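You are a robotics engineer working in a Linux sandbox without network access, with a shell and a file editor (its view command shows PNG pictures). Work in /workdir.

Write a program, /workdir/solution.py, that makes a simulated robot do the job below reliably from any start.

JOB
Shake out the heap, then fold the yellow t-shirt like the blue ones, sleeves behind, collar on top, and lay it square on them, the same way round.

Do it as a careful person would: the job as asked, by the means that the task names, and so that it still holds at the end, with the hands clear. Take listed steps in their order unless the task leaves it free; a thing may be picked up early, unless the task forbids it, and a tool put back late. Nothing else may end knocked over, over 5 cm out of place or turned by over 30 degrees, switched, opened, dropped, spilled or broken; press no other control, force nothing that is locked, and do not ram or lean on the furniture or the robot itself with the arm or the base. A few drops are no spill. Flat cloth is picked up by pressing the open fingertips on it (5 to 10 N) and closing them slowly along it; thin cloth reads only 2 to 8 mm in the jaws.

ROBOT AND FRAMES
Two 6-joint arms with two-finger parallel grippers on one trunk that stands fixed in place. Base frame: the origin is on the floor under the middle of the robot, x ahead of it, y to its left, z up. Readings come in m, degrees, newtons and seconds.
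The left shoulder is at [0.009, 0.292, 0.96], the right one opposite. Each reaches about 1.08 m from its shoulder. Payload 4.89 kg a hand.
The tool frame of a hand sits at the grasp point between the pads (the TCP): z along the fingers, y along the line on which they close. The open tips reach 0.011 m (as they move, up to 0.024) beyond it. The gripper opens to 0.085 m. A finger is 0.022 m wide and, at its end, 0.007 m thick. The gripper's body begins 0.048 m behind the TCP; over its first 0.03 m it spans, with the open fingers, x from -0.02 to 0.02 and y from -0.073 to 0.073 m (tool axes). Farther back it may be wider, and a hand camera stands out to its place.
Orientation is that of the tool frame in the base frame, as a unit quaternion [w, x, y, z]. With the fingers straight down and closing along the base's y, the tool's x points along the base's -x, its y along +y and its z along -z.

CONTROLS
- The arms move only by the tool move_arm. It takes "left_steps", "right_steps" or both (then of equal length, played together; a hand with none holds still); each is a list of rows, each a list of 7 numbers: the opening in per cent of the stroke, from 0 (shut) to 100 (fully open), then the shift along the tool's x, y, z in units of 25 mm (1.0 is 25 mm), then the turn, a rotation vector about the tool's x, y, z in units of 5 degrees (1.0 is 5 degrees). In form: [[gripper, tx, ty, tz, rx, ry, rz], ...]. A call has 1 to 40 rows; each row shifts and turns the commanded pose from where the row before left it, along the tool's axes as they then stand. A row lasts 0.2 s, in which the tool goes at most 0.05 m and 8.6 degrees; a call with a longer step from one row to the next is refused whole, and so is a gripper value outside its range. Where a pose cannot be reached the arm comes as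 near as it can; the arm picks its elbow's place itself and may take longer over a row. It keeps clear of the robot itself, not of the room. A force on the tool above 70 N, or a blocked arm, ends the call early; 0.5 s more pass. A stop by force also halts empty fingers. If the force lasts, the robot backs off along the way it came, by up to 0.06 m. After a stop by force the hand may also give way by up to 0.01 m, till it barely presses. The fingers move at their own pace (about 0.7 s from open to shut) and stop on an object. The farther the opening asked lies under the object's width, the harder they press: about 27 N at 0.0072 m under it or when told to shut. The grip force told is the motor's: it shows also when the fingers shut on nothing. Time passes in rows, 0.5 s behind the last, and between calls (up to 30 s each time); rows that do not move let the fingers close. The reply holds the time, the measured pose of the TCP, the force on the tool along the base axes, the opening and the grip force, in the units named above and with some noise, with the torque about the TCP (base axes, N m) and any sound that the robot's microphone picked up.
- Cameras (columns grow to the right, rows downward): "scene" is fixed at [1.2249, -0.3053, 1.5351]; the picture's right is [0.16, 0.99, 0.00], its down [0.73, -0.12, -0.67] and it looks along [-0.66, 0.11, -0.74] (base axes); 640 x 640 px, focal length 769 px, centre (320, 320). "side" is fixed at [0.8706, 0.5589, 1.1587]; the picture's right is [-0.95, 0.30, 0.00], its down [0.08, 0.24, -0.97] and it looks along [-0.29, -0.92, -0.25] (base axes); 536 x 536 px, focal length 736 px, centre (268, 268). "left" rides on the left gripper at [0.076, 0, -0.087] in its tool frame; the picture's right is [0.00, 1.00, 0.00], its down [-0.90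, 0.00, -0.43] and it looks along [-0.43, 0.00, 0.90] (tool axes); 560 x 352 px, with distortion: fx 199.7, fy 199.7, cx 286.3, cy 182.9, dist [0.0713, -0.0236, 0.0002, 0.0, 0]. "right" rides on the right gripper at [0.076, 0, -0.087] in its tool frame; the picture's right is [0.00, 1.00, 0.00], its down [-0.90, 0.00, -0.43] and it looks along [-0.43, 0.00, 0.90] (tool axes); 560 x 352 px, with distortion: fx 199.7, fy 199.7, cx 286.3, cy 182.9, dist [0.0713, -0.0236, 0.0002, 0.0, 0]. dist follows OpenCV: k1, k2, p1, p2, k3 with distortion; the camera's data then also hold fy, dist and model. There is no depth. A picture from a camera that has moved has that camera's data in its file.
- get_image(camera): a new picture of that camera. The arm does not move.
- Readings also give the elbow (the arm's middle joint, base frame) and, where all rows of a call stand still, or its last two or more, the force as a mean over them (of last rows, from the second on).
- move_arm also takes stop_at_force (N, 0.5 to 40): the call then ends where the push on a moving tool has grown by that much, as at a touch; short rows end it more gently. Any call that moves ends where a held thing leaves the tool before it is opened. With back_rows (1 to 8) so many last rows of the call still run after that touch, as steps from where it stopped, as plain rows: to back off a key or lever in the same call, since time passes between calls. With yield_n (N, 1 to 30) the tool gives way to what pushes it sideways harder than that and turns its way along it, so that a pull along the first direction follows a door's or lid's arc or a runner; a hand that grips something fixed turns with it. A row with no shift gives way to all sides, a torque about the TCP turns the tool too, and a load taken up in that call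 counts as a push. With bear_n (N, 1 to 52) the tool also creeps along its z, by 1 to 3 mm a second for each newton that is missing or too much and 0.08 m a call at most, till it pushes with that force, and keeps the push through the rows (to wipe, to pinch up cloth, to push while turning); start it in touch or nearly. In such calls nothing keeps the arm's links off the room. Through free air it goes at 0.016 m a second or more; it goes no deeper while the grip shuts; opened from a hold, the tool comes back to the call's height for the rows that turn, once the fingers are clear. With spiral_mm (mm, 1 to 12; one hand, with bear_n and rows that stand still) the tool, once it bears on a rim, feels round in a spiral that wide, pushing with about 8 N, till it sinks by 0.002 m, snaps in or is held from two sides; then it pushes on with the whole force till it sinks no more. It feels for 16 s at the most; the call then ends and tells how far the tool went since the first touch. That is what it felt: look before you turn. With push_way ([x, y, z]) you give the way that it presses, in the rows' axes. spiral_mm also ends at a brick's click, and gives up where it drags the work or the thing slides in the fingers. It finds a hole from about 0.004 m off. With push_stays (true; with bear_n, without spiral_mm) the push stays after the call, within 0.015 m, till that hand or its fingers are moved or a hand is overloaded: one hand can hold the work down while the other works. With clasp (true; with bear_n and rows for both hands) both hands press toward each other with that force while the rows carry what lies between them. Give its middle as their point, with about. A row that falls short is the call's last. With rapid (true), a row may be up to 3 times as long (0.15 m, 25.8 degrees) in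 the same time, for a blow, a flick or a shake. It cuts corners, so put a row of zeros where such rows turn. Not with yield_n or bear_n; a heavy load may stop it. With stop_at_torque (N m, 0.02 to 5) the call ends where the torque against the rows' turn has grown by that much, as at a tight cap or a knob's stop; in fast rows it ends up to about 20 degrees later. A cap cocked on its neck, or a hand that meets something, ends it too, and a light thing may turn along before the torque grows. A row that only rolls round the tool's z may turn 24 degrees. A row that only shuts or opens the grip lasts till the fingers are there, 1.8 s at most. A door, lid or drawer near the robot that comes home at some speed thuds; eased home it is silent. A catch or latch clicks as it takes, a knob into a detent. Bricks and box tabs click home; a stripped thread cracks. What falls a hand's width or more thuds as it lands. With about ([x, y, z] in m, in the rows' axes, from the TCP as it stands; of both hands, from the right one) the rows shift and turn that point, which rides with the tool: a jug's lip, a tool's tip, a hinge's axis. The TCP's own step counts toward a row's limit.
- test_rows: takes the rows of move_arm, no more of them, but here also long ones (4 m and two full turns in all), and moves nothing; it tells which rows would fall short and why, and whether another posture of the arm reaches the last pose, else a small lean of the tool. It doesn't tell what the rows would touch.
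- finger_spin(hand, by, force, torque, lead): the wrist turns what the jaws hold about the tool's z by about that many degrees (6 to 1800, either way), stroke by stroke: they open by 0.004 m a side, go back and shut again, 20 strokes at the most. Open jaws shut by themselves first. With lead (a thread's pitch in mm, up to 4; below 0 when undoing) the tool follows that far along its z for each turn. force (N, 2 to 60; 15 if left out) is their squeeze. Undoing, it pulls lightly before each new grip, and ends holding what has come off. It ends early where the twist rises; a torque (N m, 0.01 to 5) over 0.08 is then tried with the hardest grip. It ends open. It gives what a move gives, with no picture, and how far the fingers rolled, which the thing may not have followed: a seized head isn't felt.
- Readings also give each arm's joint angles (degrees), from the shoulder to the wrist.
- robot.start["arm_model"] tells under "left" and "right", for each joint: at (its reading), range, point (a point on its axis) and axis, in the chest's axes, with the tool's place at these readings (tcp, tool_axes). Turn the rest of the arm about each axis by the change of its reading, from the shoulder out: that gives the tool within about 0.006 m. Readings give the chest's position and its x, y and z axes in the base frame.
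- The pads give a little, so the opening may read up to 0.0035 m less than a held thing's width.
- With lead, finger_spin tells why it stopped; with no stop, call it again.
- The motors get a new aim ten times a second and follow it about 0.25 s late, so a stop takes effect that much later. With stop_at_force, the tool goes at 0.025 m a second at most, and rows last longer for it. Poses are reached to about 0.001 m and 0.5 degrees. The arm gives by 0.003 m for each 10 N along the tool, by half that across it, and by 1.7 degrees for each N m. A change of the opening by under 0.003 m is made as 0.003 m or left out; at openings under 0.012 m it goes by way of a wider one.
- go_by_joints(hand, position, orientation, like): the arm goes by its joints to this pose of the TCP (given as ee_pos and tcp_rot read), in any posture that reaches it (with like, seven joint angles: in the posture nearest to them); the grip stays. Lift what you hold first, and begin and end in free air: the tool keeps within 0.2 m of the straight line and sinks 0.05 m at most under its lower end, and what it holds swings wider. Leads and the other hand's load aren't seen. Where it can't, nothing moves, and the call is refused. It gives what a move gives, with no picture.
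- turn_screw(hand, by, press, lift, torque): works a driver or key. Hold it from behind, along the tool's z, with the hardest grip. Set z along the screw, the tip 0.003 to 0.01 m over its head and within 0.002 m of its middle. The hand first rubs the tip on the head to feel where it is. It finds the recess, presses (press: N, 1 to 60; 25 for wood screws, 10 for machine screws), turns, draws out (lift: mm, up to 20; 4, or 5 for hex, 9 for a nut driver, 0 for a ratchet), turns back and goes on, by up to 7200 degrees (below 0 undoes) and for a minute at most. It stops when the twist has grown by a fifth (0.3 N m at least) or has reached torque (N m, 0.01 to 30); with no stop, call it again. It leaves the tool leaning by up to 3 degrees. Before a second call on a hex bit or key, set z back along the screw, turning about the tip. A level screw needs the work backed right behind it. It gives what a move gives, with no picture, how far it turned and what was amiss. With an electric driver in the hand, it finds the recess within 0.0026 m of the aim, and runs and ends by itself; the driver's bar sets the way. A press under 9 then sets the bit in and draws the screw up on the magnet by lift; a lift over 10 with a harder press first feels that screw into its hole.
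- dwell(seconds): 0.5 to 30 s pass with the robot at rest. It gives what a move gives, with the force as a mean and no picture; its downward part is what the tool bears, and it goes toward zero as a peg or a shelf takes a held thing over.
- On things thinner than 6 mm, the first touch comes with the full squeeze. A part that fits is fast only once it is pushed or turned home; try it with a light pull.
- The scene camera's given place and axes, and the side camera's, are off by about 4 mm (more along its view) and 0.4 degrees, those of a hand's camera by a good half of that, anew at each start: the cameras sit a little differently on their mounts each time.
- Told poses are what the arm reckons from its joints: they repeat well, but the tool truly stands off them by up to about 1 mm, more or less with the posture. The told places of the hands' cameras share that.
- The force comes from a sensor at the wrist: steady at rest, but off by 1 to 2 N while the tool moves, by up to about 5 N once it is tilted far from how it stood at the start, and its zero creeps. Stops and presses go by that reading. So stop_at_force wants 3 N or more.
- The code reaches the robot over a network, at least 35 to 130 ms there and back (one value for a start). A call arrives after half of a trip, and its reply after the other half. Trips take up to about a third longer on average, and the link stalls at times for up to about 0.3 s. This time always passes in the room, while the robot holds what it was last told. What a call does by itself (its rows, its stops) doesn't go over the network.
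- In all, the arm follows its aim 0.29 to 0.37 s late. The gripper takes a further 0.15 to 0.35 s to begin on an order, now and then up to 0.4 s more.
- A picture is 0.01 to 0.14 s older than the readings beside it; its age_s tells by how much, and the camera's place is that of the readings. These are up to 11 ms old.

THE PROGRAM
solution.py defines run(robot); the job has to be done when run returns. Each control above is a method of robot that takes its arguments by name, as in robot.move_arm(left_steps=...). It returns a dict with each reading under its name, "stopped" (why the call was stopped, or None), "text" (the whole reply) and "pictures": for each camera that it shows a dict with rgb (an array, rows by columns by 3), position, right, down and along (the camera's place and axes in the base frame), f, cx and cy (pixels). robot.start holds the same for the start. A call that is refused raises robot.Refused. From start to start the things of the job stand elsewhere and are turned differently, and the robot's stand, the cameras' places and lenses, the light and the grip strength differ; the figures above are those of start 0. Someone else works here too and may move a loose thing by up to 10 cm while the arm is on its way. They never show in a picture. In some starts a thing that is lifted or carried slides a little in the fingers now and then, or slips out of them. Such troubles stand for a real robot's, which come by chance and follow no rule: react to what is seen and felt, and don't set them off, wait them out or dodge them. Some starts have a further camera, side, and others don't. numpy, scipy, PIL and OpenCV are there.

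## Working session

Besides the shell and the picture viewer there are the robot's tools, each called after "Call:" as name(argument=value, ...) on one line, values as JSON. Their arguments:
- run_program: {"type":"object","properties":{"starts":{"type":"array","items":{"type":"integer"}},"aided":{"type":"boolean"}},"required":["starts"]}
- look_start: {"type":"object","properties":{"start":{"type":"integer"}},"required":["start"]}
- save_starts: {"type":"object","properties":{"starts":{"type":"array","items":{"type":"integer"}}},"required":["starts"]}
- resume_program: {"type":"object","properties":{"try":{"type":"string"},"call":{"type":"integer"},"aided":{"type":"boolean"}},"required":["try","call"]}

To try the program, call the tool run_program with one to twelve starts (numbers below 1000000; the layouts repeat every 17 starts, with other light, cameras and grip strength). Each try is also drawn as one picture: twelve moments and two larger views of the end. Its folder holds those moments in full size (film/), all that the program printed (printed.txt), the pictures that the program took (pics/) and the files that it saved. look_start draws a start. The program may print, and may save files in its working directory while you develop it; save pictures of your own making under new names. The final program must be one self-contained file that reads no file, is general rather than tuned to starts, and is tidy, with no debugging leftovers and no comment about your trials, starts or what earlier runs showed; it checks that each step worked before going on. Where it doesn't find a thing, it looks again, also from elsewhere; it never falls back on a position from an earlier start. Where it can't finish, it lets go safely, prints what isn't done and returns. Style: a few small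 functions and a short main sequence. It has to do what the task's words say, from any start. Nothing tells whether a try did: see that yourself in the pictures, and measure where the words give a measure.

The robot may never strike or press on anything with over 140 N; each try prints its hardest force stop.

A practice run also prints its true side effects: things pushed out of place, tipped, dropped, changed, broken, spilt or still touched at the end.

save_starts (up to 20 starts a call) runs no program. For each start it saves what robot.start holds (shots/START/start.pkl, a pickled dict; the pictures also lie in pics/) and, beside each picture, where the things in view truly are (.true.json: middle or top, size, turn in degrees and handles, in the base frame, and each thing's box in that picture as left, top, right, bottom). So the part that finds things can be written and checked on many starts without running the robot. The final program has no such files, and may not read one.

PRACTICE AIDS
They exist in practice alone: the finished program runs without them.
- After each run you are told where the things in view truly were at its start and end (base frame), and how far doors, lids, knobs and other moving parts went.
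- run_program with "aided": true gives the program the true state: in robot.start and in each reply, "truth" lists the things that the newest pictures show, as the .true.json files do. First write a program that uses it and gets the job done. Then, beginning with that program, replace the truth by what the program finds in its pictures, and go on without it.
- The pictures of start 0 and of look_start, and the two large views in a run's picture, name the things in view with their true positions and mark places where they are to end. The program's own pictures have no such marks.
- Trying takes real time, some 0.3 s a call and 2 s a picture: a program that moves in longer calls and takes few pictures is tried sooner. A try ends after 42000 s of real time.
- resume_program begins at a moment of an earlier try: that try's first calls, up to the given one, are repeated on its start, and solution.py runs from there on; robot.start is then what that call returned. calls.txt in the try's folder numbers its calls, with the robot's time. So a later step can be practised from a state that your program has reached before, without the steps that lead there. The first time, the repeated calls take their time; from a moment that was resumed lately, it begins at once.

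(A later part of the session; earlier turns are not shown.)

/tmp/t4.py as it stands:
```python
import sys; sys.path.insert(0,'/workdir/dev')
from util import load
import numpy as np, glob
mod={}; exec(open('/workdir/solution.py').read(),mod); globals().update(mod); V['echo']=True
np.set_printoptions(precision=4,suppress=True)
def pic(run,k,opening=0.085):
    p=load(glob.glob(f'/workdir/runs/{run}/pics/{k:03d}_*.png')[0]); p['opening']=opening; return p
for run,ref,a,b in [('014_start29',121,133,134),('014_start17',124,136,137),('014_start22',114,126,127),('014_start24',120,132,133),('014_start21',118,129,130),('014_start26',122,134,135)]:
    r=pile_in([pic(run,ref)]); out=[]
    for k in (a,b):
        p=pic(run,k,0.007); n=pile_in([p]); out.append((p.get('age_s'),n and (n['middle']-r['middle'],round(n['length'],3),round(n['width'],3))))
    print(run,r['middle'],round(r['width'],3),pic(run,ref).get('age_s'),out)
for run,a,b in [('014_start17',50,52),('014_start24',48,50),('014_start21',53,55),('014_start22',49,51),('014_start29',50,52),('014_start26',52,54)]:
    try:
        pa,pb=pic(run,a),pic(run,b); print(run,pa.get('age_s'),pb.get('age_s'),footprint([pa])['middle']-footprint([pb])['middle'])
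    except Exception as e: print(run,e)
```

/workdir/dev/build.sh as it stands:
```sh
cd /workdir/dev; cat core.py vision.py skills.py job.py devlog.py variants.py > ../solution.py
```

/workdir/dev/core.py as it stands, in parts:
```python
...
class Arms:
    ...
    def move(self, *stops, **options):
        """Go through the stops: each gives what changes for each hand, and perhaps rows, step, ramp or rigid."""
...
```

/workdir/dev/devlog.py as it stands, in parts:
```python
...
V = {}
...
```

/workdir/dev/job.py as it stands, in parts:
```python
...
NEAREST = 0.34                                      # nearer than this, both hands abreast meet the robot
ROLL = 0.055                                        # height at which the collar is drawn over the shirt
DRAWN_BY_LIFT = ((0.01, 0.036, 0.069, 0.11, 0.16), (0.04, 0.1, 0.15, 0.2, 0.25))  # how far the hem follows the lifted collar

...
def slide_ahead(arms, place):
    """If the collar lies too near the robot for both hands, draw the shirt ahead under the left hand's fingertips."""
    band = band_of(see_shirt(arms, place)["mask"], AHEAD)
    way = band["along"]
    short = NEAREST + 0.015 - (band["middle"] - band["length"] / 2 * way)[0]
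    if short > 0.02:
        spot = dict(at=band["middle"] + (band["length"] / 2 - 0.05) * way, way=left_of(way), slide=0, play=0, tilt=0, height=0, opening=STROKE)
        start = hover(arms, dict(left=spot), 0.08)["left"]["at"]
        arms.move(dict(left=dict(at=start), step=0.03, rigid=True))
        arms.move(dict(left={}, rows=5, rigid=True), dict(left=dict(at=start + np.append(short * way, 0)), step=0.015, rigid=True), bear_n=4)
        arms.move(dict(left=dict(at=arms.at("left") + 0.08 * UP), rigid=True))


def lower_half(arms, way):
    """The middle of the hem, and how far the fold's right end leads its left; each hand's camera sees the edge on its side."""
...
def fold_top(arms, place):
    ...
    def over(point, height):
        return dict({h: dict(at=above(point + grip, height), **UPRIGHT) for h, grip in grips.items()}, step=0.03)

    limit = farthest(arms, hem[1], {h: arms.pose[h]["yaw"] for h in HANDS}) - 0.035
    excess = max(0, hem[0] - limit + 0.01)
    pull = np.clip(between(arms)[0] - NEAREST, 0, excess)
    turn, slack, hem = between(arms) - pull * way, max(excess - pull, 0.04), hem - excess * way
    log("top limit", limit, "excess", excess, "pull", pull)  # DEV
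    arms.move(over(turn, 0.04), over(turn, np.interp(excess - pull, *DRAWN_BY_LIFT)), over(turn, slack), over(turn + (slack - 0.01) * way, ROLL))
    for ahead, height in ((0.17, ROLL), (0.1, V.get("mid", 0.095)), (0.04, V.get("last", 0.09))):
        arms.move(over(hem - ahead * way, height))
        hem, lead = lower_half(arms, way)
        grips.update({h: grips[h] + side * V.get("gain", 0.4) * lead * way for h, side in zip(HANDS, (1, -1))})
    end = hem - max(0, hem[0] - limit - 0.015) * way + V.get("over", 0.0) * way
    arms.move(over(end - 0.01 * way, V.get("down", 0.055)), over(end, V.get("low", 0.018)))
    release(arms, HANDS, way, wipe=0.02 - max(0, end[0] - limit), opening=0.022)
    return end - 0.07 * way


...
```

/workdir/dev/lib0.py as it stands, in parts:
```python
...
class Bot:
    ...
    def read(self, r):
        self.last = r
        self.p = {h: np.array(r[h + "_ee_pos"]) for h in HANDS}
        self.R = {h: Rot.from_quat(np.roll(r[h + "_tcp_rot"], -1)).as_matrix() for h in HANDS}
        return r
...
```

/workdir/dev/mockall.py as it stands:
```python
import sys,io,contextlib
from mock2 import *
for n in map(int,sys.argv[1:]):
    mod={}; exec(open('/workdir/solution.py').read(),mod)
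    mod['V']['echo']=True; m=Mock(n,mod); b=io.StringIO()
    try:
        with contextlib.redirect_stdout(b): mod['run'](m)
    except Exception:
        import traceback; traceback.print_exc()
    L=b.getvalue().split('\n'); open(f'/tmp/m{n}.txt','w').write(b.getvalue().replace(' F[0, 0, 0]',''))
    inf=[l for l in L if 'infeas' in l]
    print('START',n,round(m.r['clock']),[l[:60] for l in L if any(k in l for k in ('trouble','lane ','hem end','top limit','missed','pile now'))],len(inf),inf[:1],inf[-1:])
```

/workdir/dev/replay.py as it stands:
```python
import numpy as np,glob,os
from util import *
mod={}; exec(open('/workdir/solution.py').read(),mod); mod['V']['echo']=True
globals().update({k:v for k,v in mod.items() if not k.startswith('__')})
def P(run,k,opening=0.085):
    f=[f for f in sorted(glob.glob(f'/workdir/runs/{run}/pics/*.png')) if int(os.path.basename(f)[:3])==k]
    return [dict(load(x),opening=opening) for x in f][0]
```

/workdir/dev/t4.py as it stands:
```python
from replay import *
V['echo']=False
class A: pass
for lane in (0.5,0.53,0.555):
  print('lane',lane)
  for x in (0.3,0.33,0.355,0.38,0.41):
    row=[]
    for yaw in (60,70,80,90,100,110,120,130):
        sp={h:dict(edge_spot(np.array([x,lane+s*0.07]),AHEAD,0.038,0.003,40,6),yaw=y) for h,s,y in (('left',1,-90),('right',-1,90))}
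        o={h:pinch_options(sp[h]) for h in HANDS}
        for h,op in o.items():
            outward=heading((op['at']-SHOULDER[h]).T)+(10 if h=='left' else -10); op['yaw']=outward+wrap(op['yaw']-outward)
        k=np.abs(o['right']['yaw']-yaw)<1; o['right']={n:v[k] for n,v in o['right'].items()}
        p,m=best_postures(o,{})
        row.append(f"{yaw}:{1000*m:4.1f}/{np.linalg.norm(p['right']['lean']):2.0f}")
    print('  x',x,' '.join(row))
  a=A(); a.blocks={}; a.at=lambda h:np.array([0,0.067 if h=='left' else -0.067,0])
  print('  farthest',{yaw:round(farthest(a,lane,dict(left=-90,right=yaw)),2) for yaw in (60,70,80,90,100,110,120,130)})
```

View /tmp/e.png

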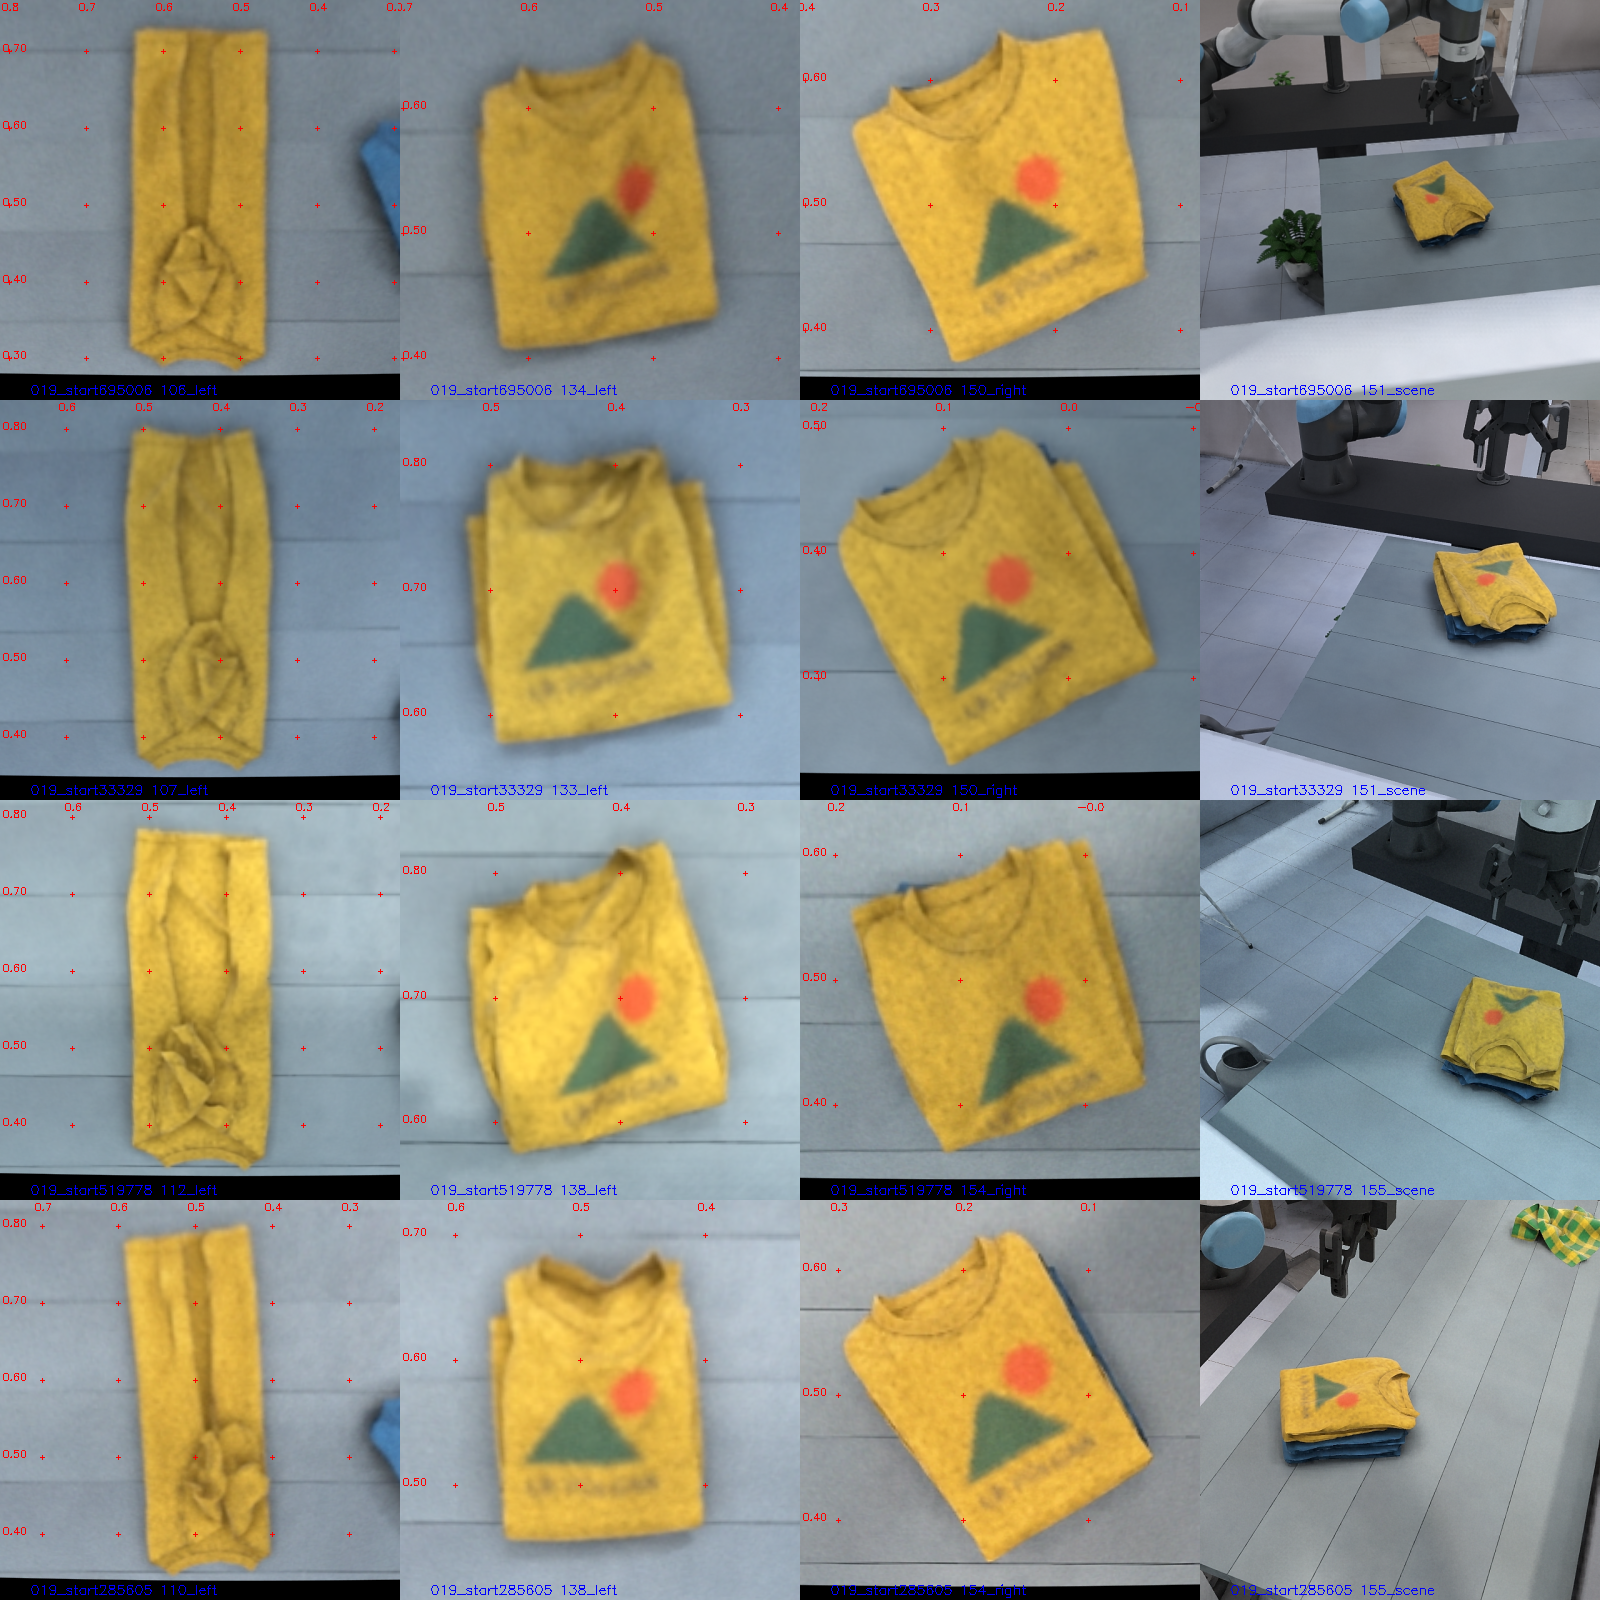

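```bash
cd /workdir/dev; python t4.py
```

```text
lane 0.5
  x 0.3 60:26.6/45 70:14.8/45 80: 0.0/45 90: 0.0/45 100: 0.0/31 110: 0.0/36 120: 0.0/31 130: 0.0/26
  x 0.33 60:15.5/45 70: 0.8/45 80: 0.0/40 90: 0.0/31 100: 0.0/21 110: 0.0/16 120: 0.0/16 130: 0.0/12
  x 0.355 60: 3.0/45 70: 0.0/40 80: 0.0/26 90: 0.0/21 100: 0.0/16 110: 0.0/12 120: 0.0/12 130: 0.0/ 8
  x 0.38 60: 0.0/ 8 70: 0.0/26 80: 0.0/16 90: 0.0/12 100: 0.0/12 110: 0.0/ 8 120: 0.0/ 8 130: 0.0/ 6
  x 0.41 60: 0.0/16 70: 0.0/12 80: 0.0/12 90: 0.0/12 100: 0.0/ 8 110: 0.0/ 8 120: 0.0/ 6 130: 0.0/ 6
  farthest {60: np.float64(0.72), 70: np.float64(0.72), 80: np.float64(0.72), 90: np.float64(0.72), 100: np.float64(0.72), 110: np.float64(0.72), 120: np.float64(0.72), 130: np.float64(0.72)}
lane 0.53
  x 0.3 60:30.4/45 70:31.3/45 80:16.9/45 90: 0.0/45 100: 0.0/40 110: 0.0/31 120: 0.0/26 130: 0.0/21
  x 0.33 60:24.5/45 70:11.2/45 80: 0.0/40 90: 0.0/36 100: 0.0/26 110: 0.0/21 120: 0.0/21 130: 0.0/16
  x 0.355 60: 9.3/45 70: 0.0/45 80: 0.0/36 90: 0.0/26 100: 0.0/21 110: 0.0/16 120: 0.0/12 130: 0.0/12
  x 0.38 60: 0.0/45 70: 0.0/36 80: 0.0/26 90: 0.0/16 100: 0.0/12 110: 0.0/12 120: 0.0/ 8 130: 0.0/ 8
  x 0.41 60: 0.0/16 70: 0.0/16 80: 0.0/12 90: 0.0/12 100: 0.0/12 110: 0.0/12 120: 0.0/12 130: 0.0/16
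  farthest {60: np.float64(0.68), 70: np.float64(0.68), 80: np.float64(0.68), 90: np.float64(0.68), 100: np.float64(0.68), 110: np.float64(0.68), 120: np.float64(0.68), 130: np.float64(0.68)}
lane 0.555
  x 0.3 60:35.7/45 70:39.4/45 80:24.9/45 90: 5.4/45 100: 0.0/40 110: 0.0/36 120: 0.0/31 130: 0.0/26
  x 0.33 60:30.3/45 70:18.5/45 80: 0.0/45 90: 0.0/40 100: 0.0/31 110: 0.0/26 120: 0.0/21 130: 0.0/21
  x 0.355 60:15.3/45 70: 0.1/45 80: 0.0/40 90: 0.0/31 100: 0.0/26 110: 0.0/21 120: 0.0/16 130: 0.0/16
  x 0.38 60: 0.8/45 70: 0.0/40 80: 0.0/31 90: 0.0/21 100: 0.0/16 110: 0.0/16 120: 0.0/16 130: 0.0/21
  x 0.41 60: 0.0/36 70: 0.0/21 80: 0.0/21 90: 0.0/21 100: 0.0/21 110: 0.0/21 120: 0.0/21 130: 0.0/26
  farthest {60: np.float64(0.64), 70: np.float64(0.64), 80: np.float64(0.64), 90: np.float64(0.64), 100: np.float64(0.64), 110: np.float64(0.64), 120: np.float64(0.64), 130: np.float64(0.64)}
```

```bash
cd /workdir/dev; python - <<'E'
s=open('job.py').read()
s=s.replace('''    short = NEAREST + 0.015 - (band["middle"] - band["length"] / 2 * way)[0]
    if short > 0.02:''','''    short = NEAREST + 0.035 - (band["middle"] - band["length"] / 2 * way)[0]
    if short > 0.04:''')
s=s.replace("((0.01, 0.036, 0.069, 0.11, 0.16), (0.04, 0.1, 0.15, 0.2, 0.25))","((0.01, 0.036, 0.069, 0.11, 0.21), (0.04, 0.1, 0.15, 0.2, 0.3))")
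open('job.py','w').write(s)
E
bash build.sh; python mockall.py 12 16 8; grep -A14 "^band" /tmp/m16.txt | cut -c1-180; grep -B8 "^band" /tmp/m16.txt | cut -c1-180
python - <<'E'
import random
random.seed(2020)
print([17*random.randrange(1000,58000)+L for L in (16,12,16,12,13,9,3,1,5,2,7,11)])
E
```

```text
START 12 176 ['hem end 0.71 0', 'top limit 0.5749999999999998 excess 0.23800002193450942 pull', 'pile now (array([-0.001, -0.   ]), np.float64(0.076217651367'] 0 [] []
START 16 179 ['hem end 0.7 0', 'top limit 0.5549999999999998 excess 0.26000005578994767 pull', 'pile now (array([-0.001, -0.   ]), np.float64(0.167823791503'] 14 ["   infeasible 0.0034 {'left': array([0.606, 0.707, 0.742]), 'right': array([0.607, 0.421, 0.745])}"] ["   infeasible 0.0003 {'left': array([0.703, 0.702, 0.748]), 'right': array([0.703, 0.419, 0.748])}"]
START 8 161 ['hem end 0.755 0', 'top limit 0.705 excess 0.08600000715255739 pull 0.0402304655', 'pile now (array([-0.001,  0.   ]), np.float64(-0.04198455810'] 0 [] []
band {'middle': array([0.59 , 0.552]), 'along': array([1., 0.]), 'length': np.float64(0.4300000329017639), 'width': np.float64(0.18600001525878906), 'widths': array([0.186, 0.186, 
[    6s  131.0] 20r l:[0.386, 0.623, 0.822] y-90 l[6, 0] w42.0 r:[0.384, 0.484, 0.824] y110 l[1, 16] w42.0 
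   pic left
   changed 0.0 seen 0.9894142554693014
   pic right
   changed 0.0 seen 1.0
[    6s  132.4]  4r l:[0.386, 0.623, 0.743] y-90 l[6, 0] w42.0 r:[0.384, 0.484, 0.745] y110 l[1, 16] w42.0 
[    6s  134.2]  6r l:[0.405, 0.623, 0.743] y-90 l[6, 0] w4.0 r:[0.402, 0.491, 0.745] y110 l[1, 16] w4.0 
top limit 0.5549999999999998 excess 0.26000005578994767 pull 0.06351336737897934
[    6s  137.2] 12r l:[0.341, 0.623, 1.025] y-90 l[0, 0] w4.0 r:[0.339, 0.491, 1.025] y110 l[0, 24] w4.0 
[    6s  140.2] 12r l:[0.528, 0.623, 0.794] y-90 l[0, 0] w4.0 r:[0.525, 0.491, 0.794] y110 l[12, 24] w4.0 
[    6s  142.0]  6r l:[0.376, 0.618, 0.794] y-90 l[0, -6] w4.0 r:[0.374, 0.486, 0.794] y110 l[0, 12] w4.0 
   pic left
   pic right
hem seen from [0.375 0.552] middle [0.547 0.552] askew 0.002 lead 0.0
[    5s  116.4]  1r l:[0.541, 0.553, 1.185] y0 l[-2, 0] w85.0 r:[0.45, -0.35, 1.1] y0 l[0, 0] w85.0 
   pic left
[    5s  118.8]  9r l:[0.677, 0.552, 0.819] y-0 l[0, 0] w85.0 
[    5s  120.0]  3r l:[0.677, 0.552, 0.739] y-0 l[0, 0] w85.0 
[    5s  122.8] 11r l:[0.753, 0.552, 0.739] y-0 l[0, 0] w85.0 
[    5s  123.8]  2r l:[0.753, 0.552, 0.819] y-0 l[0, 0] w85.0 
[    5s  126.4] 10r l:[0.541, 0.553, 1.185] y0 l[-2, 0] w85.0 r:[0.45, -0.35, 1.1] y0 l[0, 0] w85.0 
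   pic left
band {'middle': array([0.59 , 0.552]), 'along': array([1., 0.]), 'length': np.float64(0.4300000329017639), 'width': np.float64(0.18600001525878906), 'widths': array([0.186, 0.186, 
[707386, 707178, 211445, 763907, 873167, 530630, 509969, 545259, 427708, 484162, 621952, 193505]
```

```bash
cd /workdir/dev; python - <<'E'
s=open('job.py').read()
old=s[s.index("    arms.move(over(turn, 0.04), over(turn, np.interp"):s.index("        hem, lead = lower_half(arms, way)")]
new='''
    def rolling(point, least):
        return over(point, max(least, np.interp((point - turn) @ way, (0, slack - 0.01), (slack, ROLL))))

    arms.move(over(turn, 0.04), over(turn, np.interp(excess - pull, *DRAWN_BY_LIFT)), over(turn, slack), rolling(turn + 0.03 * way, ROLL))
    for ahead, height in ((0.17, ROLL), (0.1, V.get("mid", 0.095)), (0.04, V.get("last", 0.09))):
        arms.move(rolling(hem - ahead * way, height))
'''
s=s.replace(old,new)
open('job.py','w').write(s)
E
bash build.sh; python mockall.py 12 16 1 0; for n in 16 12 1 0; do grep -A20 "^top limit" /tmp/m$n.txt | grep -v "   pic" | cut -c1-150 | head -11; done
```

```text
START 12 174 ['hem end 0.71 0', 'top limit 0.5749999999999998 excess 0.23800002193450942 pull', 'pile now (array([-0.001, -0.   ]), np.float64(0.076217651367'] 0 [] []
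START 16 177 ['hem end 0.7 0', 'top limit 0.5549999999999998 excess 0.26000005578994767 pull', 'pile now (array([-0.001,  0.   ]), np.float64(0.207412719726'] 14 ["   infeasible 0.0034 {'left': array([0.606, 0.707, 0.742]), 'right': array([0.607, 0.421, 0.745])}"] ["   infeasible 0.0003 {'left': array([0.703, 0.702, 0.748]), 'right': array([0.703, 0.419, 0.748])}"]
START 1 163 ['hem end 0.755 0', 'top limit 0.6449999999999999 excess 0.14386045117871527 pull', 'pile now (array([-0.001,  0.   ]), np.float64(-0.07125747203'] 2 ["   infeasible 0.0008 {'left': array([0.781, 0.647, 0.748]), 'right': array([0.781, 0.365, 0.748])}"] ["   infeasible 0.0008 {'left': array([0.781, 0.647, 0.748]), 'right': array([0.781, 0.365, 0.748])}"]
START 0 162 ['hem end 0.755 0', 'top limit 0.765 excess 0.03000001525878903 pull 0.0300000152', 'pile now (array([-0.001,  0.   ]), np.float64(-0.01573181152'] 0 [] []
top limit 0.5549999999999998 excess 0.26000005578994767 pull 0.06351336737897934
[    6s  136.6]  9r l:[0.341, 0.623, 0.943] y-90 l[-2, -2] w4.0 r:[0.339, 0.491, 0.943] y110 l[-2, 20] w4.0 
[    6s  139.0]  9r l:[0.371, 0.623, 0.913] y-90 l[0, 0] w4.0 r:[0.369, 0.491, 0.913] y110 l[0, 18] w4.0 
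[    6s  139.8]  1r l:[0.376, 0.618, 0.909] y-90 l[0, 0] w4.0 r:[0.374, 0.486, 0.909] y110 l[0, 18] w4.0 
hem seen from [0.375 0.552] middle [0.55  0.553] askew 0.0 lead 0.002
[    6s  141.2]  4r l:[0.452, 0.619, 0.852] y-90 l[0, 0] w4.0 r:[0.448, 0.487, 0.852] y110 l[6, 18] w4.0 
hem seen from [0.45  0.553] middle [0.55  0.552] askew 0.0 lead 0.0
[    6s  142.4]  3r l:[0.512, 0.618, 0.829] y-90 l[0, 0] w4.0 r:[0.508, 0.486, 0.829] y110 l[6, 24] w4.0 
hem seen from [0.51  0.552] middle [0.552 0.552] askew 0.0 lead 0.0
[    7s  143.8]  4r l:[0.554, 0.618, 0.757] y-90 l[0, 0] w4.0 r:[0.55, 0.486, 0.757] y110 l[12, 24] w4.0 
[    7s  145.8]  7r l:[0.585, 0.618, 0.817] y-90 l[0, 0] w22.0 r:[0.581, 0.486, 0.817] y110 l[24, 24] w22.0 
top limit 0.5749999999999998 excess 0.23800002193450942 pull 0.06351336737897934
[    6s  135.8]  9r l:[0.341, 0.62, 0.947] y-90 l[0, -2] w4.0 r:[0.339, 0.488, 0.947] y110 l[-2, 21] w4.0 
[    6s  138.0]  8r l:[0.371, 0.62, 0.892] y-90 l[0, 0] w4.0 r:[0.369, 0.488, 0.892] y110 l[0, 18] w4.0 
[    6s  139.0]  2r l:[0.396, 0.616, 0.874] y-90 l[6, -6] w4.0 r:[0.394, 0.484, 0.874] y110 l[6, 12] w4.0 
hem seen from [0.395 0.55 ] middle [0.55 0.55] askew -0.0 lead -0.0
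[    6s  140.2]  3r l:[0.451, 0.616, 0.834] y-90 l[0, 0] w4.0 r:[0.449, 0.484, 0.834] y110 l[0, 18] w4.0 
hem seen from [0.45 0.55] middle [0.55  0.549] askew -0.0 lead -0.002
[    6s  141.2]  2r l:[0.511, 0.615, 0.829] y-90 l[0, 0] w4.0 r:[0.509, 0.483, 0.829] y110 l[6, 24] w4.0 
hem seen from [0.51  0.549] middle [0.55  0.549] askew -0.0 lead -0.0
[    6s  142.6]  4r l:[0.551, 0.615, 0.757] y-90 l[0, 0] w4.0 r:[0.549, 0.483, 0.757] y110 l[12, 24] w4.0 
[    6s  144.6]  7r l:[0.582, 0.615, 0.817] y-90 l[0, 0] w22.0 r:[0.58, 0.483, 0.817] y110 l[24, 24] w22.0 
top limit 0.6449999999999999 excess 0.14386045117871527 pull 0.03849053850965439
[    5s  124.8]  7r l:[0.34, 0.58, 0.908] y-90 l[0, 0] w4.0 r:[0.34, 0.439, 0.908] y100 l[-6, 6] w4.0 
[    5s  126.6]  6r l:[0.37, 0.58, 0.829] y-90 l[0, 0] w4.0 r:[0.37, 0.439, 0.829] y100 l[-6, 6] w4.0 
[    5s  128.0]  4r l:[0.465, 0.571, 0.794] y-90 l[0, -6] w4.0 r:[0.465, 0.43, 0.794] y100 l[6, 6] w4.0 
hem seen from [0.465 0.501] middle [0.706 0.501] askew 0.027 lead -0.0006
[    6s  129.6]  5r l:[0.606, 0.571, 0.834] y-90 l[0, 0] w4.0 r:[0.606, 0.43, 0.834] y100 l[6, 24] w4.0 
hem seen from [0.606 0.501] middle [0.773 0.5  ] askew -0.003 lead None
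[    6s  131.2]  5r l:[0.733, 0.57, 0.829] y-90 l[0, 0] w4.0 r:[0.733, 0.43, 0.829] y100 l[24, 42] w4.0 
hem seen from [0.733 0.5  ] middle [0.775 0.5  ] askew -0.003 lead None
[    6s  133.0]  6r l:[0.66, 0.57, 0.757] y-90 l[0, 0] w4.0 r:[0.66, 0.429, 0.757] y100 l[18, 24] w4.0 
[    6s  135.0]  7r l:[0.676, 0.57, 0.817] y-90 l[0, 0] w22.0 r:[0.676, 0.429, 0.817] y100 l[18, 30] w22.0 
top limit 0.765 excess 0.03000001525878903 pull 0.03000001525878903
[    5s  125.0]  6r l:[0.385, 0.27, 0.794] y-90 l[0, 0] w4.0 r:[0.385, 0.13, 0.794] y90 l[0, 0] w4.0 
[    5s  127.0]  7r l:[0.585, 0.27, 0.794] y-90 l[0, 0] w4.0 r:[0.585, 0.13, 0.794] y90 l[0, 0] w4.0 
hem seen from [0.585 0.2  ] middle [0.776 0.2  ] askew 0.0 lead None
[    5s  128.4]  4r l:[0.676, 0.27, 0.834] y-90 l[0, 0] w4.0 r:[0.676, 0.13, 0.834] y90 l[0, 0] w4.0 
hem seen from [0.676 0.2  ] middle [0.78 0.2 ] askew 0.0 lead None
[    5s  129.6]  3r l:[0.74, 0.27, 0.829] y-90 l[0, 0] w4.0 r:[0.74, 0.13, 0.829] y90 l[0, 0] w4.0 
hem seen from [0.74 0.2 ] middle [0.78 0.2 ] askew 0.0 lead None
[    6s  131.0]  4r l:[0.78, 0.27, 0.757] y-90 l[0, 0] w4.0 r:[0.78, 0.13, 0.757] y90 l[0, 0] w4.0 
[    6s  133.0]  7r l:[0.796, 0.27, 0.817] y-90 l[0, 0] w22.0 r:[0.796, 0.13, 0.817] y90 l[0, 6] w22.0 
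[    6s  136.8] 16r l:[0.45, 0.8, 1.1] y0 l[0, 0] w85.0 r:[0.627, -0.151, 1.043] y0 l[-4, 0] w85.0 
```

Call:
run_program(starts=[707386,707178,211445,763907,873167,530630,509969,545259,427708,484162,621952,193505], aided=true)

```text
start 707386: the program ran to its end; ended at 240 s after 137 calls; force stops 0; side effects: none; picture: runs/020_start707386/film.png
truly, at the start (base frame, m): small yellow t-shirt middle [0.824, 0.18, 0.772], its own corners (two of the hem, then the upper outer ends) [[0.748, 0.157, 0.741], [0.816, 0.182, 0.741], [0.894, 0.095, 0.741], [0.753, 0.242, 0.741]], the middle of its top edge [0.911, 0.176, 0.745], 21% lying open; folded blue t-shirt middle [0.56, 0.264, 0.771], turned -68.0 degrees; folded blue t-shirt middle [0.562, 0.257, 0.75], turned -71.0 degrees
truly, at the end (base frame, m): small yellow t-shirt middle [0.549, 0.255, 0.793], its own corners (two of the hem, then the upper outer ends) [[0.585, 0.343, 0.787], [0.633, 0.231, 0.792], [0.6, 0.273, 0.795], [0.586, 0.281, 0.793]], the middle of its top edge [0.668, 0.296, 0.783], 34% lying open; folded blue t-shirt middle [0.56, 0.264, 0.771], turned -68.0 degrees; folded blue t-shirt middle [0.562, 0.257, 0.75], turned -71.0 degrees
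off [-0.003 -0.004] size 0.233 0.214 fill 0.938
Not done neatly: the shirt lies folded on the pile, its edges within 2.2 cm and its size within 3.5 cm of the pile's.

start 707178: the program ran to its end; ended at 221 s after 142 calls; force stops 0; side effects: none; picture: runs/020_start707178/film.png
truly, at the start (base frame, m): small yellow t-shirt middle [0.717, 0.096, 0.772], its own corners (two of the hem, then the upper outer ends) [[0.643, 0.066, 0.741], [0.709, 0.097, 0.741], [0.795, 0.018, 0.741], [0.64, 0.151, 0.741]], the middle of its top edge [0.804, 0.101, 0.745], 20% lying open; folded blue t-shirt middle [0.518, 0.242, 0.771], turned -70.0 degrees; folded blue t-shirt middle [0.521, 0.236, 0.75], turned -73.0 degrees
truly, at the end (base frame, m): small yellow t-shirt middle [0.515, 0.235, 0.795], its own corners (two of the hem, then the upper outer ends) [[0.583, 0.302, 0.792], [0.618, 0.227, 0.792], [0.571, 0.256, 0.79], [0.485, 0.293, 0.792]], the middle of its top edge [0.619, 0.274, 0.783], 28% lying open; folded blue t-shirt middle [0.518, 0.242, 0.771], turned -70.0 degrees; folded blue t-shirt middle [0.521, 0.236, 0.75], turned -73.0 degrees
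off [ 0.003 -0.009] size 0.22 0.196 fill 0.936
Done: the shirt lies folded on the pile, its edges within 1.7 cm and its size within 1.6 cm of the pile's.

start 211445: the program ran to its end; ended at 213 s after 128 calls; force stops 0; side effects: none; picture: runs/020_start211445/film.png
truly, at the start (base frame, m): small yellow t-shirt middle [0.824, 0.18, 0.772], its own corners (two of the hem, then the upper outer ends) [[0.748, 0.157, 0.741], [0.816, 0.182, 0.741], [0.894, 0.095, 0.741], [0.753, 0.242, 0.741]], the middle of its top edge [0.911, 0.176, 0.745], 21% lying open; folded blue t-shirt middle [0.56, 0.264, 0.771], turned -68.0 degrees; folded blue t-shirt middle [0.562, 0.257, 0.75], turned -71.0 degrees
truly, at the end (base frame, m): small yellow t-shirt middle [0.553, 0.265, 0.794], its own corners (two of the hem, then the upper outer ends) [[0.622, 0.313, 0.802], [0.647, 0.258, 0.797], [0.574, 0.299, 0.808], [0.537, 0.334, 0.797]], the middle of its top edge [0.658, 0.299, 0.783], 28% lying open; folded blue t-shirt middle [0.56, 0.264, 0.771], turned -68.0 degrees; folded blue t-shirt middle [0.562, 0.257, 0.75], turned -71.0 degrees
off [ 0.003 -0.001] size 0.218 0.188 fill 0.948
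Done: the shirt lies folded on the pile, its edges within 0.6 cm and its size within 0.9 cm of the pile's.

start 763907: the program ran to its end; ended at 207 s after 130 calls; force stops 0; side effects: none; picture: runs/020_start763907/film.png
truly, at the start (base frame, m): small yellow t-shirt middle [0.717, 0.096, 0.772], its own corners (two of the hem, then the upper outer ends) [[0.643, 0.066, 0.741], [0.709, 0.097, 0.741], [0.795, 0.018, 0.741], [0.64, 0.151, 0.741]], the middle of its top edge [0.804, 0.101, 0.745], 20% lying open; folded blue t-shirt middle [0.518, 0.242, 0.771], turned -70.0 degrees; folded blue t-shirt middle [0.521, 0.236, 0.75], turned -73.0 degrees
truly, at the end (base frame, m): small yellow t-shirt middle [0.521, 0.239, 0.794], its own corners (two of the hem, then the upper outer ends) [[0.579, 0.29, 0.795], [0.627, 0.199, 0.786], [0.559, 0.227, 0.787], [0.534, 0.323, 0.791]], the middle of its top edge [0.635, 0.264, 0.779], 29% lying open; folded blue t-shirt middle [0.518, 0.242, 0.771], turned -70.0 degrees; folded blue t-shirt middle [0.521, 0.236, 0.75], turned -73.0 degrees
off [ 0.01  -0.009] size 0.217 0.194 fill 0.943
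Done: the shirt lies folded on the pile, its edges within 1.6 cm and its size within 1.5 cm of the pile's.

start 873167: the program ran to its end; ended at 205 s after 127 calls; force stops 0; side effects: none; picture: runs/020_start873167/film.png
truly, at the start (base frame, m): small yellow t-shirt middle [0.762, 0.063, 0.772], its own corners (two of the hem, then the upper outer ends) [[0.683, 0.068, 0.741], [0.756, 0.067, 0.741], [0.799, -0.041, 0.741], [0.718, 0.146, 0.741]], the middle of its top edge [0.842, 0.029, 0.745], 20% lying open; folded blue t-shirt middle [0.444, -0.026, 0.771], turned -90.0 degrees; folded blue t-shirt middle [0.442, -0.035, 0.75], turned -92.0 degrees
truly, at the end (base frame, m): small yellow t-shirt middle [0.435, -0.025, 0.794], its own corners (two of the hem, then the upper outer ends) [[0.516, -0.006, 0.796], [0.512, -0.057, 0.796], [0.457, -0.03, 0.793], [0.475, -0.036, 0.786]], the middle of its top edge [0.552, -0.029, 0.783], 29% lying open; folded blue t-shirt middle [0.444, -0.026, 0.771], turned -90.0 degrees; folded blue t-shirt middle [0.442, -0.035, 0.75], turned -92.0 degrees
off [0.001 0.004] size 0.226 0.192 fill 0.906
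Done: the shirt lies folded on the pile, its edges within 1.2 cm and its size within 1.6 cm of the pile's.

start 530630: the program ran to its end; ended at 205 s after 129 calls; force stops 0; side effects: none; picture: runs/020_start530630/film.png
truly, at the start (base frame, m): small yellow t-shirt middle [0.676, -0.035, 0.772], its own corners (two of the hem, then the upper outer ends) [[0.6, -0.057, 0.741], [0.668, -0.033, 0.741], [0.746, -0.121, 0.741], [0.606, 0.028, 0.741]], the middle of its top edge [0.763, -0.039, 0.745], 21% lying open; folded blue t-shirt middle [0.381, 0.062, 0.771], turned -66.0 degrees; folded blue t-shirt middle [0.383, 0.053, 0.75], turned -69.0 degrees
truly, at the end (base frame, m): small yellow t-shirt middle [0.36, 0.061, 0.794], its own corners (two of the hem, then the upper outer ends) [[0.419, 0.135, 0.788], [0.451, 0.017, 0.793], [0.418, 0.077, 0.791], [0.395, 0.032, 0.786]], the middle of its top edge [0.461, 0.129, 0.783], 32% lying open; folded blue t-shirt middle [0.381, 0.062, 0.771], turned -66.0 degrees; folded blue t-shirt middle [0.383, 0.053, 0.75], turned -69.0 degrees; green napkin middle [0.685, 0.914, 0.761], its own corners [[0.649, 0.925, 0.741], [0.584, 0.853, 0.741], [0.756, 0.764, 0.741], [0.759, 1.008, 0.741]], 33% lying open
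off [-0.004  0.005] size 0.229 0.21 fill 0.945
Not done neatly: the shirt lies folded on the pile, its edges within 1.9 cm and its size within 2.9 cm of the pile's.

start 509969: the program ran to its end; ended at 198 s after 127 calls; force stops 0; side effects: none; picture: runs/020_start509969/film.png
truly, at the start (base frame, m): small yellow t-shirt middle [0.758, -0.036, 0.772], its own corners (two of the hem, then the upper outer ends) [[0.679, -0.041, 0.741], [0.751, -0.032, 0.741], [0.808, -0.134, 0.741], [0.702, 0.041, 0.741]], the middle of its top edge [0.842, -0.058, 0.745], 20% lying open; folded blue t-shirt middle [0.497, 0.073, 0.771], turned -74.0 degrees; folded blue t-shirt middle [0.499, 0.07, 0.75], turned -77.0 degrees
truly, at the end (base frame, m): small yellow t-shirt middle [0.47, 0.067, 0.795], its own corners (two of the hem, then the upper outer ends) [[0.523, 0.105, 0.79], [0.564, 0.038, 0.786], [0.505, 0.086, 0.804], [0.467, 0.098, 0.802]], the middle of its top edge [0.585, 0.104, 0.787], 29% lying open; folded blue t-shirt middle [0.497, 0.073, 0.771], turned -74.0 degrees; folded blue t-shirt middle [0.499, 0.07, 0.75], turned -77.0 degrees
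off [-0.012  0.   ] size 0.232 0.192 fill 0.913
Done: the shirt lies folded on the pile, its edges within 2.2 cm and its size within 1.9 cm of the pile's.

start 545259: the program ran to its end; ended at 209 s after 134 calls; force stops 0; side effects: none; picture: runs/020_start545259/film.png
truly, at the start (base frame, m): small yellow t-shirt middle [0.815, 0.093, 0.772], its own corners (two of the hem, then the upper outer ends) [[0.737, 0.081, 0.741], [0.808, 0.096, 0.741], [0.874, 0.0, 0.741], [0.753, 0.165, 0.741]], the middle of its top edge [0.901, 0.079, 0.745], 21% lying open; folded blue t-shirt middle [0.577, 0.184, 0.771], turned -88.0 degrees; folded blue t-shirt middle [0.576, 0.176, 0.75], turned -91.0 degrees
truly, at the end (base frame, m): small yellow t-shirt middle [0.574, 0.186, 0.796], its own corners (two of the hem, then the upper outer ends) [[0.659, 0.191, 0.797], [0.66, 0.151, 0.799], [0.599, 0.14, 0.798], [0.559, 0.207, 0.794]], the middle of its top edge [0.676, 0.199, 0.783], 25% lying open; folded blue t-shirt middle [0.577, 0.184, 0.771], turned -88.0 degrees; folded blue t-shirt middle [0.576, 0.176, 0.75], turned -91.0 degrees
off [0.004 0.005] size 0.218 0.183 fill 0.921
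Done: the shirt lies folded on the pile, its edges within 0.7 cm and its size within 0.4 cm of the pile's.

start 427708: the program ran to its end; ended at 201 s after 124 calls; force stops 0; side effects: none; picture: runs/020_start427708/film.png
truly, at the start (base frame, m): small yellow t-shirt middle [0.799, 0.076, 0.772], its own corners (two of the hem, then the upper outer ends) [[0.725, 0.048, 0.741], [0.792, 0.077, 0.741], [0.875, -0.004, 0.741], [0.724, 0.133, 0.741]], the middle of its top edge [0.886, 0.079, 0.745], 21% lying open; folded blue t-shirt middle [0.503, 0.166, 0.771], turned -59.0 degrees; folded blue t-shirt middle [0.505, 0.155, 0.75], turned -61.0 degrees
truly, at the end (base frame, m): small yellow t-shirt middle [0.495, 0.159, 0.795], its own corners (two of the hem, then the upper outer ends) [[0.548, 0.229, 0.798], [0.601, 0.155, 0.786], [0.532, 0.163, 0.786], [0.5, 0.188, 0.797]], the middle of its top edge [0.6, 0.213, 0.783], 29% lying open; folded blue t-shirt middle [0.503, 0.166, 0.771], turned -59.0 degrees; folded blue t-shirt middle [0.505, 0.155, 0.75], turned -61.0 degrees
off [ 0.    -0.006] size 0.225 0.191 fill 0.965
Done: the shirt lies folded on the pile, its edges within 1.1 cm and its size within 1.1 cm of the pile's.

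start 484162: the program ran to its end; ended at 205 s after 143 calls; force stops 0; side effects: none; picture: runs/020_start484162/film.png
truly, at the start (base frame, m): small yellow t-shirt middle [0.677, -0.077, 0.772], its own corners (two of the hem, then the upper outer ends) [[0.599, -0.091, 0.741], [0.67, -0.074, 0.741], [0.738, -0.168, 0.741], [0.613, -0.007, 0.741]], the middle of its top edge [0.763, -0.088, 0.745], 20% lying open; folded blue t-shirt middle [0.432, 0.054, 0.771], turned -69.0 degrees; folded blue t-shirt middle [0.435, 0.048, 0.75], turned -72.0 degrees
truly, at the end (base frame, m): small yellow t-shirt middle [0.43, 0.05, 0.794], its own corners (two of the hem, then the upper outer ends) [[0.493, 0.114, 0.791], [0.532, 0.045, 0.796], [0.435, 0.012, 0.789], [0.441, 0.069, 0.787]], the middle of its top edge [0.535, 0.078, 0.783], 28% lying open; folded blue t-shirt middle [0.432, 0.054, 0.771], turned -69.0 degrees; folded blue t-shirt middle [0.435, 0.048, 0.75], turned -72.0 degrees; green napkin middle [0.685, 0.914, 0.761], its own corners [[0.649, 0.925, 0.741], [0.584, 0.853, 0.741], [0.756, 0.764, 0.741], [0.759, 1.008, 0.741]], 33% lying open
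off [ 0.005 -0.002] size 0.22 0.195 fill 0.932
Done: the shirt lies folded on the pile, its edges within 1.1 cm and its size within 1.8 cm of the pile's.

start 621952: the program ran to its end; ended at 201 s after 127 calls; force stops 0; side effects: none; picture: runs/020_start621952/film.png
truly, at the start (base frame, m): small yellow t-shirt middle [0.693, -0.268, 0.772], its own corners (two of the hem, then the upper outer ends) [[0.613, -0.267, 0.741], [0.686, -0.264, 0.741], [0.735, -0.37, 0.741], [0.644, -0.187, 0.741]], the middle of its top edge [0.775, -0.297, 0.745], 20% lying open; folded blue t-shirt middle [0.383, -0.181, 0.771], turned -112.0 degrees; folded blue t-shirt middle [0.377, -0.184, 0.75], turned -114.0 degrees
truly, at the end (base frame, m): small yellow t-shirt middle [0.372, -0.177, 0.795], its own corners (two of the hem, then the upper outer ends) [[0.449, -0.188, 0.799], [0.437, -0.245, 0.792], [0.377, -0.171, 0.806], [0.383, -0.169, 0.79]], the middle of its top edge [0.475, -0.219, 0.783], 28% lying open; folded blue t-shirt middle [0.383, -0.181, 0.771], turned -112.0 degrees; folded blue t-shirt middle [0.377, -0.184, 0.75], turned -114.0 degrees; green napkin middle [0.685, 0.714, 0.761], its own corners [[0.648, 0.726, 0.741], [0.584, 0.653, 0.741], [0.755, 0.564, 0.741], [0.759, 0.808, 0.741]], 33% lying open
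off [-0.001  0.001] size 0.224 0.188 fill 0.939
Done: the shirt lies folded on the pile, its edges within 0.6 cm and its size within 0.9 cm of the pile's.

start 193505: the program ran to its end; ended at 203 s after 123 calls; force stops 0; side effects: none; picture: runs/020_start193505/film.png
truly, at the start (base frame, m): small yellow t-shirt middle [0.779, 0.046, 0.772], its own corners (two of the hem, then the upper outer ends) [[0.702, 0.025, 0.741], [0.772, 0.048, 0.741], [0.847, -0.041, 0.741], [0.71, 0.11, 0.741]], the middle of its top edge [0.866, 0.04, 0.745], 21% lying open; folded blue t-shirt middle [0.499, -0.011, 0.771], turned -85.0 degrees; folded blue t-shirt middle [0.501, -0.016, 0.75], turned -87.0 degrees
truly, at the end (base frame, m): small yellow t-shirt middle [0.504, -0.012, 0.795], its own corners (two of the hem, then the upper outer ends) [[0.572, 0.006, 0.806], [0.584, -0.038, 0.792], [0.552, -0.029, 0.786], [0.53, 0.008, 0.802]], the middle of its top edge [0.618, -0.001, 0.78], 28% lying open; folded blue t-shirt middle [0.499, -0.011, 0.771], turned -85.0 degrees; folded blue t-shirt middle [0.501, -0.016, 0.75], turned -87.0 degrees
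off [0.012 0.001] size 0.223 0.187 fill 0.934
Done: the shirt lies folded on the pile, its edges within 1.8 cm and its size within 1.2 cm of the pile's.
```

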